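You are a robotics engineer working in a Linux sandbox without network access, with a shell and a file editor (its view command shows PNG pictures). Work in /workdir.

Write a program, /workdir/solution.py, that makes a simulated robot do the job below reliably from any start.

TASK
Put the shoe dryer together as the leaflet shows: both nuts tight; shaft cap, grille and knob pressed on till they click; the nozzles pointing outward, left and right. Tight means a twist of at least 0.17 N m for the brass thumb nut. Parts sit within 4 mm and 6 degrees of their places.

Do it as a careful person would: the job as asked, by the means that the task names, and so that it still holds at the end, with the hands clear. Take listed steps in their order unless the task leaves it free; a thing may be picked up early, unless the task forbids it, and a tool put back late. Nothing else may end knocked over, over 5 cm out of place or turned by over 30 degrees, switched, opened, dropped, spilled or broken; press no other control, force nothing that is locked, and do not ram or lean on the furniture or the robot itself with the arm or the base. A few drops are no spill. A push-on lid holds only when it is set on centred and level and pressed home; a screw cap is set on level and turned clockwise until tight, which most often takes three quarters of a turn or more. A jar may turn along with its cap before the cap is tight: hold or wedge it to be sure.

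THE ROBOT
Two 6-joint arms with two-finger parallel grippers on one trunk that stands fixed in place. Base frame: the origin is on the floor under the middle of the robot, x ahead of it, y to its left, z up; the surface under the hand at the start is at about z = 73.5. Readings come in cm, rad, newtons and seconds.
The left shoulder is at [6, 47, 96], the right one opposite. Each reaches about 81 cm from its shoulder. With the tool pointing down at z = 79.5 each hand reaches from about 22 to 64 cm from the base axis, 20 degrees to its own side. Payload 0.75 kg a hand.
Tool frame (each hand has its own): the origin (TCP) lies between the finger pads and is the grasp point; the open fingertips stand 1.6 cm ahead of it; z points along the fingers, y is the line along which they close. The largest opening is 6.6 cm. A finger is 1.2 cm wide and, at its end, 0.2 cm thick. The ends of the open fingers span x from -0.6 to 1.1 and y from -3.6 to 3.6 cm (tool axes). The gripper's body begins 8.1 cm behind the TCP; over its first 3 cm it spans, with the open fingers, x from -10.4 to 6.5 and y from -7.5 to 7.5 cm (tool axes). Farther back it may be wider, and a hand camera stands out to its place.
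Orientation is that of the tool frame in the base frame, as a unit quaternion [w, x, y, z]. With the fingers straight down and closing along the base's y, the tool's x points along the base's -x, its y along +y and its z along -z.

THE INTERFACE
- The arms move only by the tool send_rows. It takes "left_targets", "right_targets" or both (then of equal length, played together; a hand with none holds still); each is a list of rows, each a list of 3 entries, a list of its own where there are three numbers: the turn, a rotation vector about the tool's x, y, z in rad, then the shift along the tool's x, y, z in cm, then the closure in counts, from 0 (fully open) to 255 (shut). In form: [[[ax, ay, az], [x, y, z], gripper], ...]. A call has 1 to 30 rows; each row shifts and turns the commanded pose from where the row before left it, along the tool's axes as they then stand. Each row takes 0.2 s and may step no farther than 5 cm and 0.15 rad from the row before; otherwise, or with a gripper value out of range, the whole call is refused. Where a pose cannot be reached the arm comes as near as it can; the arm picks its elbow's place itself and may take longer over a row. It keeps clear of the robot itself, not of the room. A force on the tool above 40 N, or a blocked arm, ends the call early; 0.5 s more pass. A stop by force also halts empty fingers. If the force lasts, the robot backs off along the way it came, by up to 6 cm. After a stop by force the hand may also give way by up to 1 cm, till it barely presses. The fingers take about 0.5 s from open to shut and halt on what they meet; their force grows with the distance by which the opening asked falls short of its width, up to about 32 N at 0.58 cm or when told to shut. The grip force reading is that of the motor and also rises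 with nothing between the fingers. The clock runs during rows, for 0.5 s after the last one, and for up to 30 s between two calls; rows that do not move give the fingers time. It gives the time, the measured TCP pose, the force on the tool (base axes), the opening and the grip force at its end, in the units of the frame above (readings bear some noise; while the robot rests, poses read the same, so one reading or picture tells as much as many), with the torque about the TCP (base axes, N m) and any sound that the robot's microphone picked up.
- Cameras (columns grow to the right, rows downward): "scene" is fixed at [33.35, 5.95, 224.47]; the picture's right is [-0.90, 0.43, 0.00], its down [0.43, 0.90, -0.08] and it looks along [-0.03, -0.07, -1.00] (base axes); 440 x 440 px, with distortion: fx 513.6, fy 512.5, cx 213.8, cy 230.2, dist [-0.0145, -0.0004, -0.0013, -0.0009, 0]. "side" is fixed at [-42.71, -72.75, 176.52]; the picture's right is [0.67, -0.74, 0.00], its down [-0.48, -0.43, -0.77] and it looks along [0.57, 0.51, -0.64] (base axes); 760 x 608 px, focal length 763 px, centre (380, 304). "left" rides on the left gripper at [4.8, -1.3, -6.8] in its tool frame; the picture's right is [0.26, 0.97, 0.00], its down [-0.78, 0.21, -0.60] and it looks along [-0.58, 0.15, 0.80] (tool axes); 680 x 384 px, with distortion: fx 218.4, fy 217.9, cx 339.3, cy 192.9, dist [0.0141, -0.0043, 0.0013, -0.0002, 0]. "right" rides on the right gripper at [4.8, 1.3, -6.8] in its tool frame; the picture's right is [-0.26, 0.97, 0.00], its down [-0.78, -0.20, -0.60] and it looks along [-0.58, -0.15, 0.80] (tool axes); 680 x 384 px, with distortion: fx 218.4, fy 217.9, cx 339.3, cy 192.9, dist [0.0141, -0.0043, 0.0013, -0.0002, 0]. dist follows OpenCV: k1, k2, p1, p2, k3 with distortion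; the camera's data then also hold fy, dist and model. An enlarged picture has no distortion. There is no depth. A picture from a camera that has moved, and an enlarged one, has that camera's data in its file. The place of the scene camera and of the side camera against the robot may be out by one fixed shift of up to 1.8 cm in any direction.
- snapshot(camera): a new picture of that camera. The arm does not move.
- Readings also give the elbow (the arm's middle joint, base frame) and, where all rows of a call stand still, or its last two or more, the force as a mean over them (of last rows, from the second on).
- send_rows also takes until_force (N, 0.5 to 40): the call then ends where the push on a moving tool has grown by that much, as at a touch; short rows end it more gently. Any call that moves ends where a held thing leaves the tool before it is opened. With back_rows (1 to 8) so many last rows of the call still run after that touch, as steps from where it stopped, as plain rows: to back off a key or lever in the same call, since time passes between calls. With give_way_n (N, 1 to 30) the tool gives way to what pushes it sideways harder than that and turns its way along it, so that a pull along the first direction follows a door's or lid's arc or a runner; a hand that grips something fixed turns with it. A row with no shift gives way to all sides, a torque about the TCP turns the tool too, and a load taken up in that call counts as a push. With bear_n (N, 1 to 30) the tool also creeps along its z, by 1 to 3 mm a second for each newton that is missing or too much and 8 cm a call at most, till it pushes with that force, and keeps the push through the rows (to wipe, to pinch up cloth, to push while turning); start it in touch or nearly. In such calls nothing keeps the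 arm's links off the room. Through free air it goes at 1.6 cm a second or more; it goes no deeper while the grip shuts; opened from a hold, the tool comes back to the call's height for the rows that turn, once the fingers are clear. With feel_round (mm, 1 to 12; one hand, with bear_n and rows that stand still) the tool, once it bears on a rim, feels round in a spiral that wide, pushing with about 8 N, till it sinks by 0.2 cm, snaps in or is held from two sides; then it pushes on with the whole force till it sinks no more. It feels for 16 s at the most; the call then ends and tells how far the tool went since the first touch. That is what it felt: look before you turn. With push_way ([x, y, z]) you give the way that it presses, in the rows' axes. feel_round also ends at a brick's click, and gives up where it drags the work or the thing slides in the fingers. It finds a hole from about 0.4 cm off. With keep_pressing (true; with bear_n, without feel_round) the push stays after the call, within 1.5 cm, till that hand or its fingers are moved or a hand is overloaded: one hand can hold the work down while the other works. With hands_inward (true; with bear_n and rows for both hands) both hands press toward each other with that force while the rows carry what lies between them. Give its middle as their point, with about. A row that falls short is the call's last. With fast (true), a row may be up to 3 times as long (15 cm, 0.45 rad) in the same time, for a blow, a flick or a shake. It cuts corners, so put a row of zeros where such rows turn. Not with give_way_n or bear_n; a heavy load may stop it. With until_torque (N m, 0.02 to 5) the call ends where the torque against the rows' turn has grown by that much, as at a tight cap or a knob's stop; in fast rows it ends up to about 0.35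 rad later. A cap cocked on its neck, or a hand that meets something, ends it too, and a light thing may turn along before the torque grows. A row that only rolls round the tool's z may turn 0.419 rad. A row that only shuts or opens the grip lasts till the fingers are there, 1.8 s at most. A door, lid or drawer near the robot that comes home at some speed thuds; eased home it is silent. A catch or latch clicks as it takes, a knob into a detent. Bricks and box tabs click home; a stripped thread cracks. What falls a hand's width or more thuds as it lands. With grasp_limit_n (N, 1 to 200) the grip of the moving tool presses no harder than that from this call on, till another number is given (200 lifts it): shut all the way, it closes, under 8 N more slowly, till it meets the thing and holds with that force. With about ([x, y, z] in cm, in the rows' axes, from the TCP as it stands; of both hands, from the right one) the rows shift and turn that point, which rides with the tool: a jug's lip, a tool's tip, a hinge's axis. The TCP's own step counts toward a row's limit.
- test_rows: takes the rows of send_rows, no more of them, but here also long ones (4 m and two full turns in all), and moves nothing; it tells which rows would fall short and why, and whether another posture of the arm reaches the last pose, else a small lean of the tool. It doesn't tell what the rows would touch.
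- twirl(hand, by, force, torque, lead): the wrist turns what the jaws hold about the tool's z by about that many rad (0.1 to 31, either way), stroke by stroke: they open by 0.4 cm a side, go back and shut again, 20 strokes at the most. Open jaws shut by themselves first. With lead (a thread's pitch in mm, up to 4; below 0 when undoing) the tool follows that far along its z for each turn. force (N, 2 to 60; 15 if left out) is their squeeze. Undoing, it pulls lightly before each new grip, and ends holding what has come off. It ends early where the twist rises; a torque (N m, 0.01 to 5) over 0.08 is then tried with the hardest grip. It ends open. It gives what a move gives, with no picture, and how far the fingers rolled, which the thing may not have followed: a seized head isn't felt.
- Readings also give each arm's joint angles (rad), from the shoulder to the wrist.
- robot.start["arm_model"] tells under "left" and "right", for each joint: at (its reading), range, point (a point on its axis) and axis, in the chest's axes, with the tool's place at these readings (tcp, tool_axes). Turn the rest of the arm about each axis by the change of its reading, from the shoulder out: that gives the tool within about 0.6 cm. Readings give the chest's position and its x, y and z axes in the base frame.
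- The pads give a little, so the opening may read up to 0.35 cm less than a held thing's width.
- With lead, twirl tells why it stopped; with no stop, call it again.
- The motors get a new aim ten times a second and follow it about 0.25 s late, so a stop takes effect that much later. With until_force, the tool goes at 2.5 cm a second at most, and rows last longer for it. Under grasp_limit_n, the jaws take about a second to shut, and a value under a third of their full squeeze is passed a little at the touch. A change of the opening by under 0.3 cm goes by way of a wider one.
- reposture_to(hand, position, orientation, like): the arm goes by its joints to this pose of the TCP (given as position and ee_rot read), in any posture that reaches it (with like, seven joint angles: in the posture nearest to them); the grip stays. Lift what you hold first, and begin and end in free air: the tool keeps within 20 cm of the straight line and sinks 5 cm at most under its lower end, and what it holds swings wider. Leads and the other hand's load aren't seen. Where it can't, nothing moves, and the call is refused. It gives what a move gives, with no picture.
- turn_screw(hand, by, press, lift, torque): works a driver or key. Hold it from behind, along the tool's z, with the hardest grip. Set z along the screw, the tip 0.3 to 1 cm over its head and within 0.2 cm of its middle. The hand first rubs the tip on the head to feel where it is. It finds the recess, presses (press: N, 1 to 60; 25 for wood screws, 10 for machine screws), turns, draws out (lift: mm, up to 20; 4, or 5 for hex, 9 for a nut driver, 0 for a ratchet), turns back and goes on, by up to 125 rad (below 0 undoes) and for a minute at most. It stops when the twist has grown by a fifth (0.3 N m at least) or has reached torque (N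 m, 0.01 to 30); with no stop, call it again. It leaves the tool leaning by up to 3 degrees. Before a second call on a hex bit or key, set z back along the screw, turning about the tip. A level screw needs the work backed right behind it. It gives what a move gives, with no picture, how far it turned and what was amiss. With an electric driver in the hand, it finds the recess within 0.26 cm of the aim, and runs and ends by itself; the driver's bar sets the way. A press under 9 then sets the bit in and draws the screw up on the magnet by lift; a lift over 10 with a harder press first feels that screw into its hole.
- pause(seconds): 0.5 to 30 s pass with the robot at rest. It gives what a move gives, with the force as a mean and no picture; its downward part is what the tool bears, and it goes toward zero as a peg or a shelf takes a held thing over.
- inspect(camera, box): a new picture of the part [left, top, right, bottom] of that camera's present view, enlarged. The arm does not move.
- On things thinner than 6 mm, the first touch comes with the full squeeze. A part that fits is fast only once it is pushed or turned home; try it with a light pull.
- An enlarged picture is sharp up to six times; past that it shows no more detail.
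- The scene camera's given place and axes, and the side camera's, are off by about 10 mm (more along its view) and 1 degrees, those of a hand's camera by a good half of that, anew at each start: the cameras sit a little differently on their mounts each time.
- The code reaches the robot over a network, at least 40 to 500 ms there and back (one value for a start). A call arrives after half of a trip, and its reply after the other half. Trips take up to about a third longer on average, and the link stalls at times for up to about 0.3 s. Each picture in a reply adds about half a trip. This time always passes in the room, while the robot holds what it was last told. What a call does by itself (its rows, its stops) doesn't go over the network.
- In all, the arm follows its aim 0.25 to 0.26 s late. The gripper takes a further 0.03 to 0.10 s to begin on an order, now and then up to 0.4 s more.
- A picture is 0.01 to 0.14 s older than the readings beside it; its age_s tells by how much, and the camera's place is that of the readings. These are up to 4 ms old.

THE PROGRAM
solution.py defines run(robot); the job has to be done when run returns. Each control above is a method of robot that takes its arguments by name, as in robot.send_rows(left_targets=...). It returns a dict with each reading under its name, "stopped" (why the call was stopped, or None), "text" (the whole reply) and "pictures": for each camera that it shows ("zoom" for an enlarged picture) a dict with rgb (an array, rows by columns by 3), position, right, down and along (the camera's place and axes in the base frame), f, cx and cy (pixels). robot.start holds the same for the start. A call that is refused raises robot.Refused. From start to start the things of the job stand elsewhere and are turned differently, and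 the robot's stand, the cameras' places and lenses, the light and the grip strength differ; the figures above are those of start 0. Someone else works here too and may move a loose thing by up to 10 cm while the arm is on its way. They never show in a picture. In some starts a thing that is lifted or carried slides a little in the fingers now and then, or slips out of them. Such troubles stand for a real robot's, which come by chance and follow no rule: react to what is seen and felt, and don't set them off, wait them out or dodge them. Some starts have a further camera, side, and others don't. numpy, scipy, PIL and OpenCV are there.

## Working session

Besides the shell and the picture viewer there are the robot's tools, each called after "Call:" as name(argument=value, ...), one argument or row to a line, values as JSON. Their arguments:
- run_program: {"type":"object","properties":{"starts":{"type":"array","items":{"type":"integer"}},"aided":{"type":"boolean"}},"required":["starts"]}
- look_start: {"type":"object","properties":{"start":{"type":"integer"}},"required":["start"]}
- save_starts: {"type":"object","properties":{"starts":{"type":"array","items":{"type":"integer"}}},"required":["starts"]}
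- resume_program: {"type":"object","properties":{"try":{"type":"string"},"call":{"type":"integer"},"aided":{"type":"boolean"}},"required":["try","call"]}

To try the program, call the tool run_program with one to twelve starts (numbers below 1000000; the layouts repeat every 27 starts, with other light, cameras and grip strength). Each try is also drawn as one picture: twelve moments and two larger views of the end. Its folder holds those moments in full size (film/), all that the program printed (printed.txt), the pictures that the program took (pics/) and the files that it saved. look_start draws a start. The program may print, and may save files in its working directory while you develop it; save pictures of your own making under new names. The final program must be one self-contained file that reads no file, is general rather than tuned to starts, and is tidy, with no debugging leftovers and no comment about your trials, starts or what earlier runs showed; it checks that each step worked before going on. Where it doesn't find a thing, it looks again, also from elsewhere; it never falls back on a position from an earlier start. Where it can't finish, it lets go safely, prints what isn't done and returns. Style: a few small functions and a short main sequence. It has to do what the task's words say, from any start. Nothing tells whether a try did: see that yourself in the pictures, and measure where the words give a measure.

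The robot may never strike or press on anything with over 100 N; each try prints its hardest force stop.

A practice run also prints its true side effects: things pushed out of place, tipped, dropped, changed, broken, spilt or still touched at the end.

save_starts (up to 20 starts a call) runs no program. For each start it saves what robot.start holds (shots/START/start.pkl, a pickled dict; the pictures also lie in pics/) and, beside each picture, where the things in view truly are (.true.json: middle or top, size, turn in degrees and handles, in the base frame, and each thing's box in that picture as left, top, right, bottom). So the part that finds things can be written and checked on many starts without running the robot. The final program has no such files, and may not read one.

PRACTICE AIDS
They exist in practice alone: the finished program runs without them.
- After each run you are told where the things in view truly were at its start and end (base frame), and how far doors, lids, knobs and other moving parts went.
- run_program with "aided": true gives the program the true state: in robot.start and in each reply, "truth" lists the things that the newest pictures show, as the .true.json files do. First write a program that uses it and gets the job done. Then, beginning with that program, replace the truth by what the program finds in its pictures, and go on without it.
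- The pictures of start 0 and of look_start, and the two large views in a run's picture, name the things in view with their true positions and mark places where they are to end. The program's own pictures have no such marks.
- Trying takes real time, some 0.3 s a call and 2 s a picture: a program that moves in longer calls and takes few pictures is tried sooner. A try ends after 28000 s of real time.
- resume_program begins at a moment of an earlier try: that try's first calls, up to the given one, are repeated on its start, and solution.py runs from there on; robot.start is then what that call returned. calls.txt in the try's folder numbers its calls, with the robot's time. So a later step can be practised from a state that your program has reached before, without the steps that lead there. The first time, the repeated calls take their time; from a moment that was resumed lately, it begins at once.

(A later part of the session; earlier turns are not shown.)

```bash
cd /workdir && cat src/a_geom.py src/b_models.py
```

```text
import collections
import functools
import itertools
import math
import re

import cv2
import numpy as np
from scipy.interpolate import CubicSpline
from scipy.spatial import ConvexHull
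from scipy.spatial.transform import Rotation

TABLE = 73.5
UP = np.array([0.0, 0.0, 1.0])
DEG = math.pi / 180
inv = np.linalg.inv
norm = np.linalg.norm


# ---------------------------------------------------------------- poses

def pose(place=(0, 0, 0), axes=None):
    T = np.eye(4)
    T[:3, 3] = place
    if axes is not None:
        T[:3, :3] = axes
    return T


def turn(vector):
    return cv2.Rodrigues(np.array(vector, float))[0]


def turn_of(axes):
    return Rotation.from_matrix(axes).as_rotvec()


def cross(a, b):
    return a[..., [1, 2, 0]] * b[..., [2, 0, 1]] - a[..., [2, 0, 1]] * b[..., [1, 2, 0]]


def flat(x, y, z, yaw=0.0):
    return pose((x, y, z), turn((0, 0, yaw)))


def yaw_of(T):
    return math.atan2(T[1, 0] - T[0, 1], T[0, 0] + T[1, 1])


def wrap(angle):
    return (angle + math.pi) % (2 * math.pi) - math.pi


def unit(v):
    return v / np.maximum(norm(v, axis=-1, keepdims=True), 1e-9)


def carry(T, points):
    return np.asarray(points, float) @ T[:3, :3].T + T[:3, 3]


def shifted(T, shift):
    return pose(T[:3, 3] + shift, T[:3, :3])


def nudged(T, step, pivot):
    """T shifted by step[:3] and turned by step[3:] about pivot."""
    R = turn(step[3:])
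    return pose(pivot + step[:3] + R @ (T[:3, 3] - pivot), R @ T[:3, :3])


def offset(T, start, point=(0, 0, 0)):
    """Shift of a body point and turn that lead from start to T."""
    return np.r_[carry(T, point) - carry(start, point), turn_of(T[:3, :3] @ start[:3, :3].T)]


def between(a, b):
    """The shortest turn from direction a to direction b."""
    axis = cross(a, b)
    return turn(unit(axis) * math.atan2(norm(axis), np.dot(a, b)))


def angle_between(a, b):
    return math.atan2(norm(cross(a, b)), np.dot(a, b))


# ---------------------------------------------------------------- shapes

class Hull:
    """A convex solid."""

    def __init__(self, corners, planes=None):
        if planes is None:
            hull = ConvexHull(corners)
            corners = hull.points[hull.vertices]
            planes = np.unique(hull.equations.round(5), axis=0)
        self.corners, self.planes = corners, planes
        self.middle = corners.mean(0)
        self.radius = norm(corners - self.middle, axis=1).max()

    def moved(self, T):
        normals = self.planes[:, :3] @ T[:3, :3].T
        return Hull(carry(T, self.corners), np.c_[normals, self.planes[:, 3] - normals @ T[:3, 3]])

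    def gap(self, points):
        return (points @ self.planes[:, :3].T + self.planes[:, 3]).max(-1)

    def hides(self, points, eye, skin=0.04):
        rays = eye - points
        along = np.clip(((self.middle - points) * rays).sum(1) / (rays * rays).sum(1), 0, 1)
        hidden = norm(points + along[:, None] * rays - self.middle, axis=1) < self.radius
        if hidden.any():
            height = points[hidden] @ self.planes[:, :3].T + self.planes[:, 3] + skin
            rate = rays[hidden] @ self.planes[:, :3].T
            cut = -height / np.where(abs(rate) < 1e-9, 1e-9, rate)
            enter = np.where(rate < 0, cut, 0).max(1)
            hidden[hidden] = np.maximum(enter, 0) < np.where(rate >= 0, cut, 1).min(1)
        return hidden


class Shape:
    """What a thing shows: sharp edges (point, tangent, shade), round sections whose
    outline depends on the view (centre, axis, shade, radius, taper) and solid hulls.
    Shade is 1 where the inner (left) side is the lighter one, -1 the darker, 0 either."""

    def __init__(self, edges=(), sections=(), hulls=()):
        self.edges = np.reshape(edges, (-1, 7))
        self.sections = np.reshape(sections, (-1, 9))
        self.hulls = list(hulls)

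    def __add__(self, other):
        return Shape(np.r_[self.edges, other.edges], np.r_[self.sections, other.sections],
                     self.hulls + other.hulls)

    def moved(self, T):
        def move(rows):
            return np.c_[carry(T, rows[:, :3]), rows[:, 3:6] @ T[:3, :3].T, rows[:, 6:]]
        return Shape(move(self.edges), move(self.sections), [h.moved(T) for h in self.hulls])

    def at(self, *places):
        return sum((self.moved(flat(*p)) for p in places), Shape())

    def corners(self):
        return np.concatenate([h.corners for h in self.hulls] or [self.edges[:, :3]])

    def middle(self):
        return (self.corners.min(0) + self.corners.max(0)) / 2

    def radius(self):
        return norm(self.corners - self.middle, axis=1).max()

    def body(self):
        """Points spread through the inside."""
        points = np.random.default_rng(0).uniform(self.corners.min(0), self.corners.max(0), (1000, 3))
        return points[np.min([h.gap(points) for h in self.hulls], 0) < -0.08][:40]

    def contours(self, eye):
        """Points and tangents of all edges and outlines, as seen from eye."""
        centre, axis, shade, radius, taper = np.split(self.sections, [3, 6, 7, 8], axis=1)
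        rise = ((eye - centre) * axis).sum(1, keepdims=True)
        across = eye - centre - rise * axis
        cos = (radius + taper * rise) / np.maximum(norm(across, axis=1, keepdims=True), 1e-6)
        sin = np.sqrt(np.clip(1 - cos ** 2, 0, 1))
        rows = [self.edges]
        for side in (-1, 1):
            out = cos * unit(across) + side * sin * cross(axis, unit(across))
            point = centre + radius * out
            tangent = unit(cross(eye - point, out - taper * axis))
            rows.append(np.c_[point, tangent, shade][abs(cos[:, 0]) < 0.97])
        return np.concatenate(rows)


def circle(radius, z, shade=0, count=None):
    a = np.linspace(0, 2 * math.pi, count or 16 + 12 * round(radius * 2), endpoint=False)
    return Shape([(radius * math.cos(t), radius * math.sin(t), z, -math.sin(t), math.cos(t), 0, shade) for t in a])


def path(points, shade=0, spacing=0.25):
    shape = Shape()
    for a, b in itertools.pairwise(np.array(points, float)):
        count = max(1, round(norm(b - a) / spacing))
        shape += Shape([(*(a + (k + 0.5) / count * (b - a)), *unit(b - a), shade) for k in range(count)])
    return shape


def rectangle(x, y, z, shade=0, corner=0.0, spacing=0.25):
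    """The level outline from -x to x and -y to y, its corners rounded."""
    angles = np.linspace(0, math.pi / 2, 4 if corner else 1)
    points = [(a * (x - corner) + corner * math.cos(t), b * (y - corner) + corner * math.sin(t), z)
              for k, (a, b) in enumerate([(1, 1), (-1, 1), (-1, -1), (1, -1)]) for t in angles + k * math.pi / 2]
    return path(points + points[:1], shade, spacing)


def solid(*spans):
    return Shape(hulls=[Hull(np.array(list(itertools.product(*spans)), float))])


def block(x, y, low, high, shade=0, spacing=0.25):
    shape = solid((-x, x), (-y, y), (low, high)) + rectangle(x, y, high, shade, 0, spacing)
    for a, b in itertools.product((-x, x), (-y, y)):
        shape += path([(a, b, low), (a, b, high)], 0, spacing)
    return shape


def cone(r0, z0, r1, z1, shade=0, spacing=0.2):
    count = max(1, round((z1 - z0) / spacing))
    steps = (np.arange(count) + 0.5) / count
    sections = [(0, 0, z0 + s * (z1 - z0), 0, 0, 1, shade, r0 + s * (r1 - r0), (r1 - r0) / (z1 - z0)) for s in steps]
    corners = np.r_[circle(r0, z0, 0, 14).edges, circle(r1, z1, 0, 14).edges][:, :3]
    return Shape(sections=sections, hulls=[Hull(corners)])


def rod(radius, low, high, shade=0, spacing=0.2):
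    return cone(radius, low, radius, high, shade, spacing)


def ring(inner, outer, z):
    """A level ring that is lighter than what lies beside it."""
    return circle(inner, z, -1) + circle(outer, z, 1)


def bead(edges, radius, shade=0):
    """A rounded edge whose middle line runs along the given edges."""
    rows = edges.edges
    return Shape(sections=np.c_[rows[:, :6], np.tile((shade, radius, 0), (len(rows), 1))])


def horn(knots, count=28):
    """A bent pipe through the knots (x, z, radius); also the pose of its mouth."""
    curve = CubicSpline(np.linspace(0, 1, len(knots)), knots)
    steps = np.linspace(0, 1, count + 1)
    sections, frames = [], []
    for (x, z, r), (dx, dz, dr) in zip(curve(steps), curve(steps, 1)):
        frames.append(pose((x, 0, z), turn((0, math.atan2(dx, dz), 0))))
        sections.append((x, 0, z, *frames[-1][:3, 2], 0, r, dr / math.hypot(dx, dz)))
    rims = [circle(s[7] - 0.02, 0, 0, 12).moved(T).edges[:, :3] for s, T in zip(sections, frames)]
    hulls = [Hull(np.r_[a, b]) for a, b in itertools.pairwise(rims[::4])]
    return Shape(sections=sections, hulls=hulls), frames[-1]


# ---------------------------------------------------------------- the parts (cm, origin under the middle)

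FEET, RIM, DECK, SPIGOT = 0.2, 6.0, 6.4, 2.0
RINGS = [(9.2, 0), (-9.2, 0)]
GUIDES = [(4.2, 0), (-4.2, 0)]
STUDS = [(0, 5.6), (0, -5.6)]
TIMER = (5.2, -5.2)
SPIGOTS = [(10.2, 4.0), (-10.2, 4.0), (10.2, -4.0), (-10.2, -4.0)]
PEGS = [(x, 0) for x in (-10.65, -3.55, 3.55, 10.65)]
MARKS = {"housing": block(1.49, 1.28, 0.4, 5.12, 1, 0.3).at((5.22, -5.3, 0)),
         "lid": circle(0.435, 0.4, -1).at((*TIMER, 0)), "nut": circle(0.32, 1.56, -1, 30)}
PLATFORM = solid((-20, 17.5), (-61, 61), (76.8, 84.2)) + rod(9, 84.2, 100).at((6, 47, 0), (6, -47, 0))


def at_height(spots, z):
    return [(x, y, z) for x, y in spots]


def pin(radius, low, high, face, shade):
    return rod(radius, low, high - 0.2, shade) + circle(face, high, 1)


def box_shape():
    """The outside of the housing."""
    shape = rectangle(13.35, 7.45, 0.1, -1, 0.9, 0.5) + solid((-13.2, 13.2), (-7.2, 7.2), (0, 0.4))
    for k in (-1, 1):
        shape += solid((-13.0, 13.0), (k * 7.1, k * 7.5), (0.2, 5.85))
        shape += solid((k * 13.1, k * 13.5), (-7.0, 7.0), (0.2, 5.85))
    return shape


def pins_shape():
    """The studs and the timer's shaft."""
    return (pin(0.24, RIM, 7.85, 0.21, 0).at(*at_height(STUDS, 0))
            + pin(0.295, 5.2, 7.3, 0.21, -1).at((*TIMER, 0)))


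def inside_shape():
    """What the open housing shows."""
    corners = [(0.79, 2.72), (0.79, 3.59), (-0.79, 3.59), (-0.79, 2.72), (-0.49, 2.72), (-0.49, 3.31),
               (0.49, 3.31), (0.49, 2.72), (0.79, 2.72)]
    guide = path(at_height(corners, 3.4), 1) + solid((-0.75, 0.75), (3.35, 3.55), (0.4, 3.3))
    return (bead(rectangle(13.3, 7.28, 5.8, 0, 0.65, 0.4), 0.16)
            + ring(2.09, 2.41, 1.5).at(*at_height(RINGS, 0))
            + guide.at(*[(x, y, 0, a) for x, y in GUIDES for a in (0, math.pi)])
            + circle(2.04, 1.53, 1) + pin(0.29, 1.7, 4.75, 0.19, -1)
            + (rod(0.79, 0.4, RIM, -1, 0.4) + circle(0.79, RIM)).at(*at_height(STUDS, 0))
            + MARKS["housing"])


def lid_shape():
    spigot = (rod(1.3, 0.4, 2.15) + cone(1.3, 2.15, 1.19, 2.6) + ring(0.98, 1.19, 2.6) + circle(1.3, 0.4, -1))
    return (solid((-13.5, 13.5), (-7.5, 7.5), (0, 0.4)) + rectangle(13.5, 7.5, 0.4, 1, 0, 0.4)
            + circle(2.37, 0.4, -1) + circle(0.36, 0.4, -1).at(*at_height(STUDS, 0))
            + MARKS["lid"] + spigot.at(*at_height(SPIGOTS, 0)))


def filter_shape():
    frame = path([(0.2, -0.4, 0.79), (2.8, -0.4, 0.79), (2.8, -0.4, 4.36), (0.2, -0.4, 4.36), (0.2, -0.4, 0.79)], -1)
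    return block(3.2, 0.4, 0, 4.8, 1) + frame.at((0, 0, 0), (-3, 0, 0)).at((0, 0, 0, 0), (0, 0, 0, math.pi))


def grille_shape():
    rings = sum((circle(r, 1.17) for r in (2.19, 1.8, 1.59, 1.2, 0.99, 0.6)), Shape())
    return rod(2.8, 0.28, 1.17) + circle(2.8, 0.28) + circle(2.8, 1.17) + rod(2.3, 0, 0.28) + rings


def tube_shape(height):
    shoulder = height - SPIGOT
    return (rod(1.7, 0, shoulder - 0.04, -1) + circle(1.71, 0, -1) + circle(1.68, shoulder - 0.04)
            + rod(1.3, shoulder, height - 0.3) + circle(1.14, height) + circle(1.03, height, -1))


def nozzle_shape():
    pipe, mouth = horn([(-0.03, 2.4, 1.74), (0.275, 4.1, 1.59), (1.125, 5.165, 1.484),
                        (2.67, 5.93, 1.287), (4.21, 6.455, 1.036)])
    opening = circle(0.87, 0.03, -1, 40) + circle(0.98, 0.03, 0, 40)
    return pipe + opening.moved(mouth) + rod(1.72, 0, 2.4) + circle(1.72, 0)


SHAPES = {
    "housing": box_shape() + pins_shape() + inside_shape(),
    "closed housing": box_shape() + pins_shape() + lid_shape().at((0, 0, RIM)),
    "lid": lid_shape(),
    "fan": (Shape(hulls=rod(2.7, 0, 2.2).hulls) + ring(2.09, 2.7, 2.2) + ring(0.35, 0.7, 2.2)
            + circle(2.68, 0) + circle(2.7, 2.0, 1)),
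    "cap": (rod(0.7, 0, 1.2, 0, 0.1) + circle(0.7, 0, 0, 40) + circle(0.7, 1.2, 0, 40)
            + cone(0.7, 1.2, 0.37, 1.5) + circle(0.37, 1.5, 1, 30)),
    "filter": filter_shape(),
    "pot": rod(2.0, 0, 4.0) + circle(1.99, 0.05) + bead(circle(1.8, 3.97), 0.2) + Shape(hulls=rod(1.85, 4, 4.2).hulls),
    "nut": (rod(1.19, 0.66, 1.56, 0, 0.1) + circle(1.19, 0.66, 0, 50) + circle(1.17, 1.56, 0, 70) + MARKS["nut"]
            + Shape(hulls=rod(0.55, 0, 0.66).hulls)),
    "grille": grille_shape(),
    "knob": rod(1.2, 0, 1.35, 0, 0.1) + circle(1.19, 0, 0, 50) + circle(1.14, 1.46, 1, 70),
    "long tube": tube_shape(14.2),
    "short tube": tube_shape(8.2),
    "nozzle": nozzle_shape(),
    "rack": block(12.6, 2.4, 0, 0.8, 1, 0.4) + (rod(1.1, 0.8, 2.0) + circle(1.1, 2.0)).at(*at_height(PEGS, 0)),
    "stand": block(2.7, 3.8, 0, 2.4),
}


def finger_edges(width):
    """The fingers' outline as the hand camera sees it, in the tool frame."""
    shape = Shape()
    for k in (-1, 1):
        corners = [(1.49, 1.58, -1.5), (0.89, 0.15, 1.6), (0.89, 0, 1.6), (-0.12, 0, 1.6), (-2.09, 0.56, -4)]
        shape += path([(x, k * (width / 2 + y), z) for x, y, z in corners], -k, 0.12)
    return shape


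FINGER = np.array([(1.6, -0.15, 0.9, 0, 0.2), (-1.5, -1.25, 1.5, 0.1, 1.6),
                   (-5.5, -2.9, 3.1, 0.2, 3.1), (-8.1, -3, 3, 0.2, 3.1)])
PALM = [((-3, 3), (-8.2, 8.2), (-11, -8)), ((-11, -3), (-2.9, 2.9), (-14.5, -9.6)),
        ((3, 6.7), (-2.7, 2.7), (-11, -6.5)), ((-3.8, 3.8), (-3.8, 3.8), (-24, -11))]
PALM_HULLS = [solid(*spans).hulls[0] for spans in PALM]


def finger_hulls(width, margin=0.0):
    return [Hull(np.array([(x, k * (width / 2 + y), z + margin) for z, x0, x1, y0, y1 in FINGER
                           for x in (x0 - margin, x1 + margin) for y in (y0 - margin, y1 + margin)])) for k in (-1, 1)]


@functools.cache
def hand_points(width):
    """Points on the skin of the hand, in the tool frame; the fingers come first."""
    points = []
    for z in (1.6, 1.1, 0.5, -0.2, -1, -2, -3.2, -4.5, -6):
        x0, x1, y0, y1 = (np.interp(-z, -FINGER[:, 0], column) for column in FINGER.T[1:])
        points += [(x, k * (width / 2 + y), z) for x in np.linspace(x0, x1, 3) for y in (y0, y1) for k in (-1, 1)]
    for spans in PALM:
        grid = itertools.product(*[np.linspace(a, b, 2 + int((b - a) / 2.8)) for a, b in spans])
        points += [p for p in grid if any(v in span for v, span in zip(p, spans))]
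    return np.array(points)
```

```bash
cd /workdir && cat src/c_track.py src/d_chain.py src/e_arm.py
```

```text
# ---------------------------------------------------------------- fitting shapes to pictures

PAD = 48


class Lens:
    """A pinhole camera at a pose."""

    def __init__(self, picture, camera):
        self.f, self.centre = picture["f"], np.array([picture["cx"], picture["cy"]])
        self.size, self.camera, self.eye = np.array(picture["rgb"].shape[1::-1]), camera, camera[:3, 3]

    def local(self, points):
        return (points - self.camera[:3, 3]) @ self.camera[:3, :3]

    def pixels(self, points):
        p = self.local(points)
        return self.centre + self.f * p[..., :2] / np.maximum(p[..., 2:], 0.1)

    def inside(self, points, margin=3):
        at = self.pixels(points)
        return ((at > margin) & (at < self.size - 1 - margin)).all(-1) & (self.local(points)[..., 2] > 1)

    def on_level(self, pixels, z):
        """Where the rays of these pixels meet the height z."""
        flat_rays = (np.asarray(pixels, float) - self.centre) / self.f
        rays = flat_rays @ self.camera[:3, :2].T + self.camera[:3, 2]
        return self.camera[:3, 3] + rays * (z - self.camera[2, 3]) / np.minimum(rays[..., 2:], -0.05)


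class View(Lens):
    """An undistorted picture, its camera's pose and the solids that block it."""

    def __init__(self, picture, camera, blockers=()):
        super().__init__(picture, camera)
        self.rgb, self.blockers, self.maps = np.ascontiguousarray(picture["rgb"]), list(blockers), {}
        light = cv2.GaussianBlur(np.log(self.rgb.astype(np.float32) + 20), (0, 0), 0.9)
        gx, gy = (cv2.Sobel(light, -1, a, 1 - a, scale=1 / 8) for a in (1, 0))
        mean = np.full((1, 3), 1 / 3)
        self.tensor = cv2.merge([cv2.transform(g, mean) for g in (gx * gx, gx * gy, gy * gy)])
        self.slope = cv2.merge([cv2.transform(g, mean) for g in (gx, gy)])
        self.faint = max(0.018, 3.0 * math.sqrt(np.median(self.tensor[::4, ::4, 0])))

    def free(self, points):
        seen = self.inside(points)
        if seen.any():
            aim = unit(points[seen].mean(0) - self.eye)
            spread = math.acos(min(1, (unit(points[seen] - self.eye) @ aim).min()))
            for hull in self.blockers:
                way = hull.middle - self.eye
                far = math.sqrt(way @ way)
                if far < hull.radius or math.acos(min(1, way @ aim / far)) < spread + math.asin(hull.radius / far):
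                    seen[seen] = ~hull.hides(points[seen], self.eye)
        return seen

    def visible(self, shape, T, most=1200):
        """The contour samples of the shape at T (in its own frame) that this view shows."""
        eye = carry(inv(T), self.camera[:3, 3])
        rows = shape.contours(eye)
        rows = rows[self.free(carry(T, rows[:, :3]))]
        rows = rows[abs((unit(rows[:, :3] - eye) * rows[:, 3:6]).sum(1)) < 0.985]
        rows = rows[np.linspace(0, len(rows) - 1, min(len(rows), most)).astype(int)]
        for hull in shape.hulls:
            rows = rows[~hull.hides(rows[:, :3], eye)]
        return rows

    def project(self, rows, T):
        points = carry(T, rows[:, :3])
        at = self.pixels(points)
        along = unit(self.pixels(points + 0.01 * rows[:, 3:6] @ T[:3, :3].T) - at)
        return points, at, np.c_[-along[:, 1], along[:, 0]]

    def sample(self, image, at):
        at = at.astype(np.float32)
        return cv2.remap(image, at[..., 0], at[..., 1], cv2.INTER_LINEAR)

    def contrast(self, tensor, nx, ny):
        """Edge contrast across the normal (nx, ny), less that along it."""
        across = nx * nx * tensor[..., 0] + 2 * nx * ny * tensor[..., 1] + ny * ny * tensor[..., 2]
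        along = tensor[..., 0] + tensor[..., 2] - across
        return np.sqrt(np.maximum(across - 3 * along, 0))

    def nearest_edges(self, at, normals, shades, reach):
        """Per sample: the signed distance to the likeliest edge, and its strength."""
        steps = np.arange(-reach - 1, reach + 2)
        spots = at[:, None] + steps[:, None] * normals[:, None]
        along = 1.5 * np.c_[normals[:, 1], -normals[:, 0]][:, None]
        tensor = sum(self.sample(self.tensor, spots + k * along) for k in (-1, 0, 1)) / 3
        c = self.contrast(tensor, normals[:, :1], normals[:, 1:])
        left, mid, right = c[:, :-2], c[:, 1:-1], c[:, 2:]
        rise = (self.sample(self.slope, spots[:, 1:-1]) * normals[:, None]).sum(2) * shades[:, None]
        strength = (mid / (mid + 0.5 * self.faint)) ** 2 * ((mid > left) & (mid >= right) & (rise <= 0))
        best = np.arange(len(at)), (strength * np.exp(-(steps[1:-1] / (1.3 * reach)) ** 2)).argmax(1)
        fine = 0.5 * (left - right)[best] / np.minimum((left - 2 * mid + right)[best], -1e-9)
        return steps[1:-1][best[1]] + np.clip(fine, -0.5, 0.5), strength[best]

    def edge_maps(self, cell):
        """Coarse, padded maps of edge strength for eight directions."""
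        if cell not in self.maps:
            maps = []
            for a in np.arange(8) * math.pi / 8:
                c = self.contrast(self.tensor, math.cos(a), math.sin(a))
                c = cv2.dilate(c * c / (c * c + 2 * self.faint ** 2), np.ones((cell + 1, cell + 1)))
                maps.append(np.pad(cv2.GaussianBlur(c[cell // 2::cell, cell // 2::cell], (0, 0), 0.6), PAD))
            self.maps[cell] = maps
        return self.maps[cell]

    def best_shifts(self, shape, T, reach, count, paint=None):
        """Scores and poses, shifted across the view by up to reach cm, where the edges
        match best; with a paint mask, also where the body lies on that paint."""
        rows = self.visible(shape, T, 160)
        if len(rows) < 12:
            return []
        points, at, normals = self.project(rows, T)
        scale = self.f / self.local(points)[:, 2].mean()
        cell = int(np.clip(math.sqrt(reach * scale) / 2, 2, 8))
        n = min(math.ceil(reach * scale / cell), PAD - 2)
        maps = self.edge_maps(cell)
        bins = np.round(np.arctan2(normals[:, 1], normals[:, 0]) * 8 / math.pi).astype(int) % 8
        corners = (at // cell).astype(int) + PAD - n
        score = sum(maps[b][v:v + 2 * n + 1, u:u + 2 * n + 1] for b, (u, v) in zip(bins, corners)) / len(at)
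        if paint is not None:
            grid = cell * np.stack(np.meshgrid(*[np.arange(-n, n + 1)] * 2), -1).reshape(-1, 2)
            body = self.sample(paint, self.pixels(carry(T, shape.body))[:, None] + grid)
            score *= body.mean(0).reshape(score.shape) ** 0.5
        peaks = np.argwhere(score == cv2.dilate(score, np.ones((5, 5))))
        peaks = peaks[np.argsort(-score[tuple(peaks.T)])[:count]]
        middle = points.mean(0)
        aims = middle + (peaks[:, ::-1] - n) @ self.camera[:3, :2].T * cell / scale
        return [(score[tuple(p)], pose(self.eye, between(middle - self.eye, aim - self.eye)) @ pose(-self.eye) @ T)
                for p, aim in zip(peaks, aims)]


class Fit:
    """A fitted pose, the share of its edges that were found, and its covariance about the middle."""

    def __init__(self, T, score=0.0, count=0, cover=np.eye(6) * 99, middle=(0, 0, 0)):
        self.T, self.score, self.count, self.cover, self.middle = T, score, count, cover, middle
        self.spread = np.sqrt(np.diag(cover))


def doubt(shift, tilt, axes=np.eye(3)):
    """Information matrix for a pose known to shift (cm) and tilt (degrees) along axes."""
    sigma = np.r_[np.broadcast_to(shift, 3), np.broadcast_to(tilt, 3) * DEG]
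    frame = np.kron(np.eye(2), axes)
    return frame @ np.diag(sigma ** -2.0) @ frame.T


def edge_equations(view, rows, T, pivot, reach):
    points, at, normals = view.project(rows, T)
    miss, strength = view.nearest_edges(at, normals, rows[:, 6], reach)
    p = view.local(points)
    pull = np.c_[normals, -(normals * p[:, :2]).sum(1) / p[:, 2]] * (view.f / p[:, 2:]) @ view.camera[:3, :3].T
    return np.c_[pull, cross(points - pivot, pull)], miss, strength, view.f / p[:, 2]


def refine(shape, views, T, prior, information, reaches=(9, 6, 4, 3, 2, 2)):
    """Move T till the shape's edges lie on those of the views."""
    middle = shape.middle
    for k, reach in enumerate(reaches):
        if k % 2 == 0:
            seen = [(v, rows) for v in views for rows in [v.visible(shape, T)] if len(rows) > 5]
        if not seen:
            return Fit(T)
        pivot = carry(T, middle)
        parts = [edge_equations(v, rows, T, pivot, reach) for v, rows in seen]
        J, miss, strength, scale = (np.concatenate(p) for p in zip(*parts))
        noise = np.hypot(0.6, 0.012 * scale)
        drift, step = offset(T, prior, middle), np.zeros(6)
        for width in (0.6 * reach, 0.35 * reach, 0.2 * reach):
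            weight = strength / (1 + ((miss - J @ step) / np.hypot(width, noise)) ** 2) ** 2
            weight *= 0.15 / (noise ** 2 + 0.01 * reach ** 2)
            H = J.T @ (J * weight[:, None]) + information
            step = np.linalg.solve(H, J.T @ (weight * miss) - information @ drift)
        T = nudged(T, step, pivot)
    score = np.mean(strength * np.exp(-0.5 * ((miss - J @ step) / (1.6 * noise)) ** 2))
    return Fit(T, score, len(miss), inv(H), middle)


def locate(shape, views, prior, information, reach=0.0, tries=3):
    """The best fit within about reach cm of the prior pose."""
    starts = [prior] + ([T for _, T in views[0].best_shifts(shape, prior, reach, tries)] if reach else [])
    fits = [refine(shape, views, T, prior, information) for T in starts]
    most = max(f.count for f in fits)
    return max(fits, key=lambda f: f.score * min(1, f.count / (0.6 * most + 1)))


# ---------------------------------------------------------------- kinematics and calibration

SIDES = ("left", "right")
REACH = 59.9
JOINTS_LOW = np.array([-1.9, -1.2, 0, -2.0, 0.18, -2.85])
JOINTS_HIGH = np.array([1.9, 1.205, 2.85, 2.0, 2.08, 2.85])


def about_y(a):
    c, s = math.cos(a), math.sin(a)
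    return np.array([[c, 0, s], [0, 1, 0], [-s, 0, c]])


def about_z(a):
    c, s = math.cos(a), math.sin(a)
    return np.array([[c, -s, 0], [s, c, 0], [0, 0, 1]])


def camera_pose(picture):
    u, _, v = np.linalg.svd(np.c_[picture["right"], picture["down"], picture["along"]])
    return pose(picture["position"], u @ v)


def read_pose(reply, side):
    w, x, y, z = reply[side + "_ee_rot"]
    return pose(reply[side + "_position"], Rotation.from_quat([x, y, z, w]).as_matrix())


class Chain:
    """One arm's geometry, in the angles swing, shoulder, elbow, roll, pitch and spin."""

    def __init__(self, start, side):
        model = start["arm_model"][side]
        _, shoulder, _, elbow, _, wrist, _ = np.array(model["point"])
        self.shoulder = shoulder + start["chest position"]
        self.upper, self.lower, self.hand = norm(elbow - shoulder), norm(wrist - elbow), norm(model["tcp"] - wrist)
        self.bend = angle_between(UP, elbow - shoulder) - model["at"][1]

    def links(self, q):
        """Elbow, wrist and tool pose."""
        swing = about_z(q[0])
        elbow = self.shoulder + self.upper * (swing @ about_y(q[1] + self.bend))[:, 2]
        forearm = swing @ about_y(q[1] + q[2])
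        wrist = elbow + self.lower * forearm[:, 2]
        axes = forearm @ about_z(q[3]) @ about_y(q[4]) @ about_z(q[5])
        return elbow, wrist, pose(wrist + self.hand * axes[:, 2], axes)

    def tool(self, q):
        return self.links(q)[2]

    def levers(self, q, point):
        """How a point of the tool moves with each joint."""
        return np.array([carry(self.tool(q + d), point) - carry(self.tool(q), point) for d in np.eye(6) * 1e-5]) / 1e-5

    def wrist(self, T):
        """Where the wrist is from the shoulder; like joints, it takes one pose or many."""
        return T[..., :3, 3] - self.hand * T[..., :3, 2] - self.shoulder

    def joints(self, T):
        x, y, z = np.moveaxis(self.wrist(T), -1, 0)
        square = x * x + y * y + z * z - self.upper ** 2 - self.lower ** 2
        knee = np.arccos(np.clip(square / (2 * self.upper * self.lower), -1, 1))
        lift = np.arctan2(self.lower * np.sin(knee), self.upper + self.lower * np.cos(knee))
        swing, upper = np.arctan2(y, x), np.arctan2(np.hypot(x, y), z) - lift
        c, s, down, out = np.cos(swing), np.sin(swing), np.cos(upper + knee), np.sin(upper + knee)
        forearm = np.stack([c * down, s * down, -out, -s, c, 0 * c, c * out, s * out, down], -1)
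        M = forearm.reshape(*np.shape(c), 3, 3) @ T[..., :3, :3]
        return np.stack([swing, upper - self.bend, knee + self.bend, np.arctan2(M[..., 1, 2], M[..., 0, 2]),
                         np.arccos(np.clip(M[..., 2, 2], -1, 1)), np.arctan2(M[..., 2, 1], -M[..., 2, 0])], -1)

    def forearm(self, T):
        """Points along the underside of the forearm."""
        q = self.joints(T)
        swing, drop = q[..., None, 0], q[..., None, 1] + self.bend
        elbow = self.upper * np.stack([np.cos(swing) * np.sin(drop), np.sin(swing) * np.sin(drop), np.cos(drop)], -1)
        return self.shoulder - 4 * UP + elbow + np.linspace(0, 1, 7)[:, None] * (self.wrist(T)[..., None, :] - elbow)

    def strain(self, T):
        """How awkward a pose is for the arm: infinite where it is out of reach."""
        q, far = self.joints(T), norm(self.wrist(T), axis=-1)
        room = np.minimum(q - JOINTS_LOW, JOINTS_HIGH - q).min(-1)
        cost = 0.6 * np.maximum(far - 57, 0) + 0.1 * np.maximum(25 - far, 0)
        cost += 6 * np.maximum(0.3 - room, 0) + 60 * np.maximum(0.05 - room, 0)
        return np.where((room > 0) & (far < REACH), cost, np.inf)


class Calibration:
    """A Kalman filter for the joints' errors, the cameras' mounts and the housing's place."""

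    SLOTS = {"left": 0, "right": 15, "scene": 30, "side": 36, "housing": 42}

    def __init__(self, start):
        self.chains = {side: Chain(start, side) for side in SIDES}
        self.mounts = {name: camera_pose(picture) for name, picture in start["pictures"].items()}
        for side in SIDES:
            self.mounts[side] = inv(read_pose(start, side)) @ self.mounts[side]
        arm = np.r_[[0.4] * 3, np.array([0.7] * 3 + [0.6, 0.5, 0.5, 3, 3, 3, 0.4, 0.4, 0.4]) * DEG]
        fixed = [1.2] * 3 + [1.2 * DEG] * 3
        self.state, self.cover = np.zeros(45), np.diag(np.r_[arm, arm, fixed, fixed, 9, 9, 1] ** 2)

    def errors(self, side, q, state=None):
        """How far the joints truly lie from their readings: zero errors and sag."""
        x = (self.state if state is None else state)[self.SLOTS[side] + 6:]
        pitch = q[1] + q[2]
        sag = (0, x[6] * math.sin(q[1] + 0.2), x[7] * math.sin(pitch), 0, x[8] * math.sin(pitch + q[4]), 0)
        return x[:6] + sag

    def mount(self, name, state=None):
        x = (self.state if state is None else state)[self.SLOTS[name]:]
        return self.mounts[name] @ pose(x[:3], turn(x[3:6]))

    def camera(self, name, q=None, state=None):
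        if name not in SIDES:
            return self.mount(name, state)
        return self.chains[name].tool(q + self.errors(name, q, state)) @ self.mount(name, state)

    def housing(self, state=None):
        x, y, yaw = (self.state if state is None else state)[-3:]
        return flat(x, y, TABLE + FEET, yaw)

    def doubt_housing(self, shift, yaw, T=None):
        if T is not None:
            self.state[-3:] = *T[:2, 3], yaw_of(T)
        self.cover[-3:, -3:] += np.diag([shift ** 2, shift ** 2, yaw ** 2])

    def update(self, miss, cover, most=np.inf):
        """Take in a measurement whose miss(state) should be zero, unless it is too unlikely."""
        x = self.state.copy()
        for _ in range(2):
            here = miss(x)
            J = np.array([miss(x + d) - here for d in np.eye(len(x)) * 1e-5]).T / 1e-5
            news, spread = J @ (x - self.state) - here, J @ self.cover @ J.T + cover
            surprise = math.sqrt(news @ np.linalg.solve(spread, news))
            gain = self.cover @ J.T @ inv(spread + cover * max(0, surprise - 3.5) ** 2)
            x = self.state + gain @ news
        if surprise < most:
            self.state, self.cover = x, self.cover - gain @ J @ self.cover
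        return surprise < most

    def see_housing(self, name, q, view, fit):
        """Take in a sighting of the housing; one that does not fit means that it has slid."""
        def miss(x):
            return offset(self.camera(name, q, x) @ inv(view.camera) @ fit.T, self.housing(x), fit.middle)

        cover = 4 * fit.cover + inv(doubt(0.04, 0.12))
        if not self.update(miss, cover, 4):
            self.doubt_housing(1.0, 3 * DEG)
            self.update(miss, cover)

    def see_fingers(self, side, view, fit):
        seen = inv(view.camera) @ fit.T
        self.update(lambda x: offset(self.mount(side, x) @ seen, np.eye(4), fit.middle),
                    4 * fit.cover + inv(doubt(0.02, 0.15)))


# ---------------------------------------------------------------- moving and looking

OPEN = 6.6
STIFFNESS = np.array([300, 320, 170, 65, 65, 65]) * 100
STRIDE = np.array([3.5, 3.5, 4, 4, 4, 5.5]) * DEG


class Trouble(Exception):
    """A step that did not work out; lost is a thing whose place is no longer known."""

    def __init__(self, text, lost=None):
        super().__init__(text)
        self.lost = lost


def closure_for(width):
    return round(255 * float(np.clip(1 - width / OPEN, 0, 1)))


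def steps_between(a, b, size):
    count = max(1, math.ceil(np.max(np.abs(b - a) / size)))
    return [a + (b - a) * k / count for k in range(1, count + 1)]


def line(start, end, spacing):
    step = offset(end, start)
    count = max(1, math.ceil(norm(step[:3]) / spacing), math.ceil(norm(step[3:]) / 0.1))
    return [nudged(start, step * k / count, start[:3, 3]) for k in range(1, count + 1)]


def zoom_box(view, middle, radius):
    """The part of a view that holds a ball, or None where enlarging gains little."""
    half = max(radius * view.f / max(view.local(middle)[2], 1), view.size[1] / 12) * view.size / view.size[1]
    if half[1] > 0.4 * view.size[1]:
        return None
    at = np.clip(view.pixels(middle), half, view.size - 1 - half)
    return [int(v) for v in np.round(np.r_[at - half, at + half])]


class Arm:
    """One arm. Poses given to it and by it are true ones; joint angles are as read."""

    def __init__(self, robot, side, calibration):
        self.robot, self.side, self.calibration = robot, side, calibration
        self.chain, self.lens = calibration.chains[side], robot.start["pictures"][side]
        self.lag, self.stiction = np.zeros(6), np.array([0.13, 1.2, 0.3, 0.15, 0.22, 0.15]) * DEG
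        self.closure, self.load, self.held, self.snapped = 0, None, None, False
        self.note(robot.start)

    def note(self, reply):
        self.reply = reply
        self.q = self.chain.joints(read_pose(reply, self.side))
        self.width = reply[self.side + "_grip_width"]
        self.force = np.array(reply[self.side + "_contact_force"])
        self.snapped |= bool(re.search("heard:.*(snap|click)", reply["text"]))
        if self.load:
            self.load.T = self.tool() @ self.held

    def tool(self, q=None):
        q = self.q if q is None else q
        return self.chain.tool(q + self.calibration.errors(self.side, q))

    def joints_for(self, T):
        q = self.chain.joints(T)
        return q - self.calibration.errors(self.side, q)

    def send(self, aims, **options):
        """Send the commanded poses that follow the present one as rows."""
        rows, last = [], self.chain.tool(self.q + self.lag)
        for aim in aims:
            for T in line(last, aim, 4.5):
                step, last = inv(last) @ T, T
                rows.append([turn_of(step[:3, :3]).tolist(), step[:3, 3].tolist(), self.closure])
        for k in range(0, len(rows), 30):
            if self.play_rows(rows[k:k + 30], **options):
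                break
        return self.reply["stopped"]

    def play_rows(self, rows, **options):
        self.note(self.robot.send_rows(**{self.side + "_targets": rows}, **options))
        if self.load and self.width < 0.7 * GRIPS[self.load.kind].width - 0.4:
            thing, self.load, self.lag = self.load, None, np.zeros(6)
            raise Trouble(f"the {thing.kind} is not in the fingers", thing)
        return self.reply["stopped"]

    def spin(self, angle, **options):
        """Turn the last joint alone."""
        count = math.ceil(abs(angle) / 0.4) or 1
        return self.play_rows([[[0, 0, angle / count], [0, 0, 0], self.closure]] * count, **options)

    def play(self, q):
        """How far each joint's aim has to lead before friction lets it follow."""
        lever = norm(self.chain.links(q)[1][:2] - self.chain.shoulder[:2])
        return self.stiction * (1, 0.23 + 0.0154 * lever, 1, 1, 1, 1)

    def follow(self, path, **options):
        """Go through these joint angles, leading each joint by its play."""
        lag, last, run, aims = self.lag, self.q, np.zeros(6), [self.chain.tool(self.q + self.lag)]
        for q in path:
            run, play = np.where(run * (q - last) >= 0, run, 0) + q - last, self.play(q)
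            lag = lag.clip(-play, play)
            lag = lag + (np.sign(run) * play - lag) * np.clip(abs(run) / (0.12 * DEG) - 0.3, 0, 1)
            aims.append(self.chain.tool(q + lag))
            last = q
        stopped = self.send(aims[1:], **options)
        if stopped:
            way = unit(aims[-1][:3, 3] - aims[-2][:3, 3])
            here = self.chain.tool(self.q)[:3, 3]
            aim = min(aims[1:], key=lambda T: norm(T[:3, 3] - here))
            self.lag = self.chain.joints(shifted(aim, way * (way @ (here - aim[:3, 3])))) - self.q
        else:
            reversed_ = (abs(run) > 1.5 * DEG) & (self.lag * np.sign(run) < -0.6 * play)
            self.stiction += 0.15 * reversed_ * np.clip((last - self.q) * np.sign(run), -self.stiction, 0.5 * DEG)
            self.lag = np.where(abs(run) > DEG, lag, np.clip(last + lag - self.q, -play, play))
        return stopped

    def lead(self, change):
        """Change the joints' aims by this much."""
        aim = self.q + self.lag + change
        self.send([self.chain.tool(aim)])
        self.lag = aim - self.q

    def nudge(self, step, pivot):
        self.lead(self.joints_for(nudged(self.tool(), step, pivot)) - self.joints_for(self.tool()))

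    def bear(self, force, point):
        """One step toward bearing on a point of the tool with this force and no other."""
        self.lead(0.7 * self.chain.levers(self.q, point) @ (self.force - force) / STIFFNESS)

    def relax(self):
        self.lead(-self.lag)

    def glide(self, T, spacing=2.0, **options):
        return self.follow([self.joints_for(P) for P in line(self.tool(), T, spacing)], **options)

    def swing(self, T):
        return self.follow(steps_between(self.q, self.joints_for(T), STRIDE))

    def ease(self, T, force):
        """Go straight to T unless something holds the tool back; tell how far is left."""
        for _ in range(4):
            before = norm((T - self.tool())[:3, 3])
            stopped = self.glide(T, 0.5, until_force=force)
            left = norm((T - self.tool())[:3, 3])
            print("   ease", round(before, 2), "left", round(left, 2), self.force, str(stopped)[:40])  #dbg
            if left < 0.2 or stopped and before - left < 0.25:
                break
        return left

    def grip(self, width):
        self.closure = closure_for(width)
        self.play_rows([[[0, 0, 0], [0, 0, 0], self.closure]] * 2)

    def hulls(self):
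        """Solids that stand for the hand and the arm."""
        elbow, wrist, _ = self.chain.links(self.q)
        hulls = [hull.moved(self.tool()) for hull in finger_hulls(self.width, 0.5) + PALM_HULLS]
        for a, b in ((self.chain.shoulder, elbow), (elbow, wrist)):
            hulls += rod(5, -4, norm(b - a) + 4).moved(pose(a, between(UP, b - a))).hulls
        return hulls

    def camera(self):
        return self.calibration.camera(self.side, self.q)

    def look(self, middle=None, radius=None, kind=View):
        """The hand camera's whole view, or the enlarged part round a ball."""
        height, width = self.lens["rgb"].shape[:2]
        box = None if middle is None else zoom_box(Lens(self.lens, self.camera()), middle, radius)
        picture = self.robot.inspect(camera=self.side, box=box or [0, 0, width, height])["pictures"]["zoom"]
        return kind(picture, self.camera(), [hull.moved(self.tool()) for hull in finger_hulls(self.width, 0.1)])

    def find_fingers(self):
        """Measure how the camera sits on the hand."""
        for radius, reach, depths in ((99, 1.5, np.arange(-3, 4) * 0.5), (3.5, 0.2, [0])):
            shape, tool = finger_edges(self.width), self.tool()
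            view = self.look(carry(tool, (0, 0, 1)), radius)
            view.blockers = []
            fits = [locate(shape, [view], shifted(tool, d * view.camera[:3, 2]), doubt(0.6, 0.8), reach) for d in depths]
            fit = refine(shape, [view], max(fits, key=lambda f: f.score).T, tool, doubt(0.6, 0.8))
            print(self.side, "fingers", round(fit.score, 2), offset(fit.T, tool, (0, 0, 1.6))[:3])  #dbg
            if fit.score < 0.66:
                return False
            self.calibration.see_fingers(self.side, view, fit)
        return True
```

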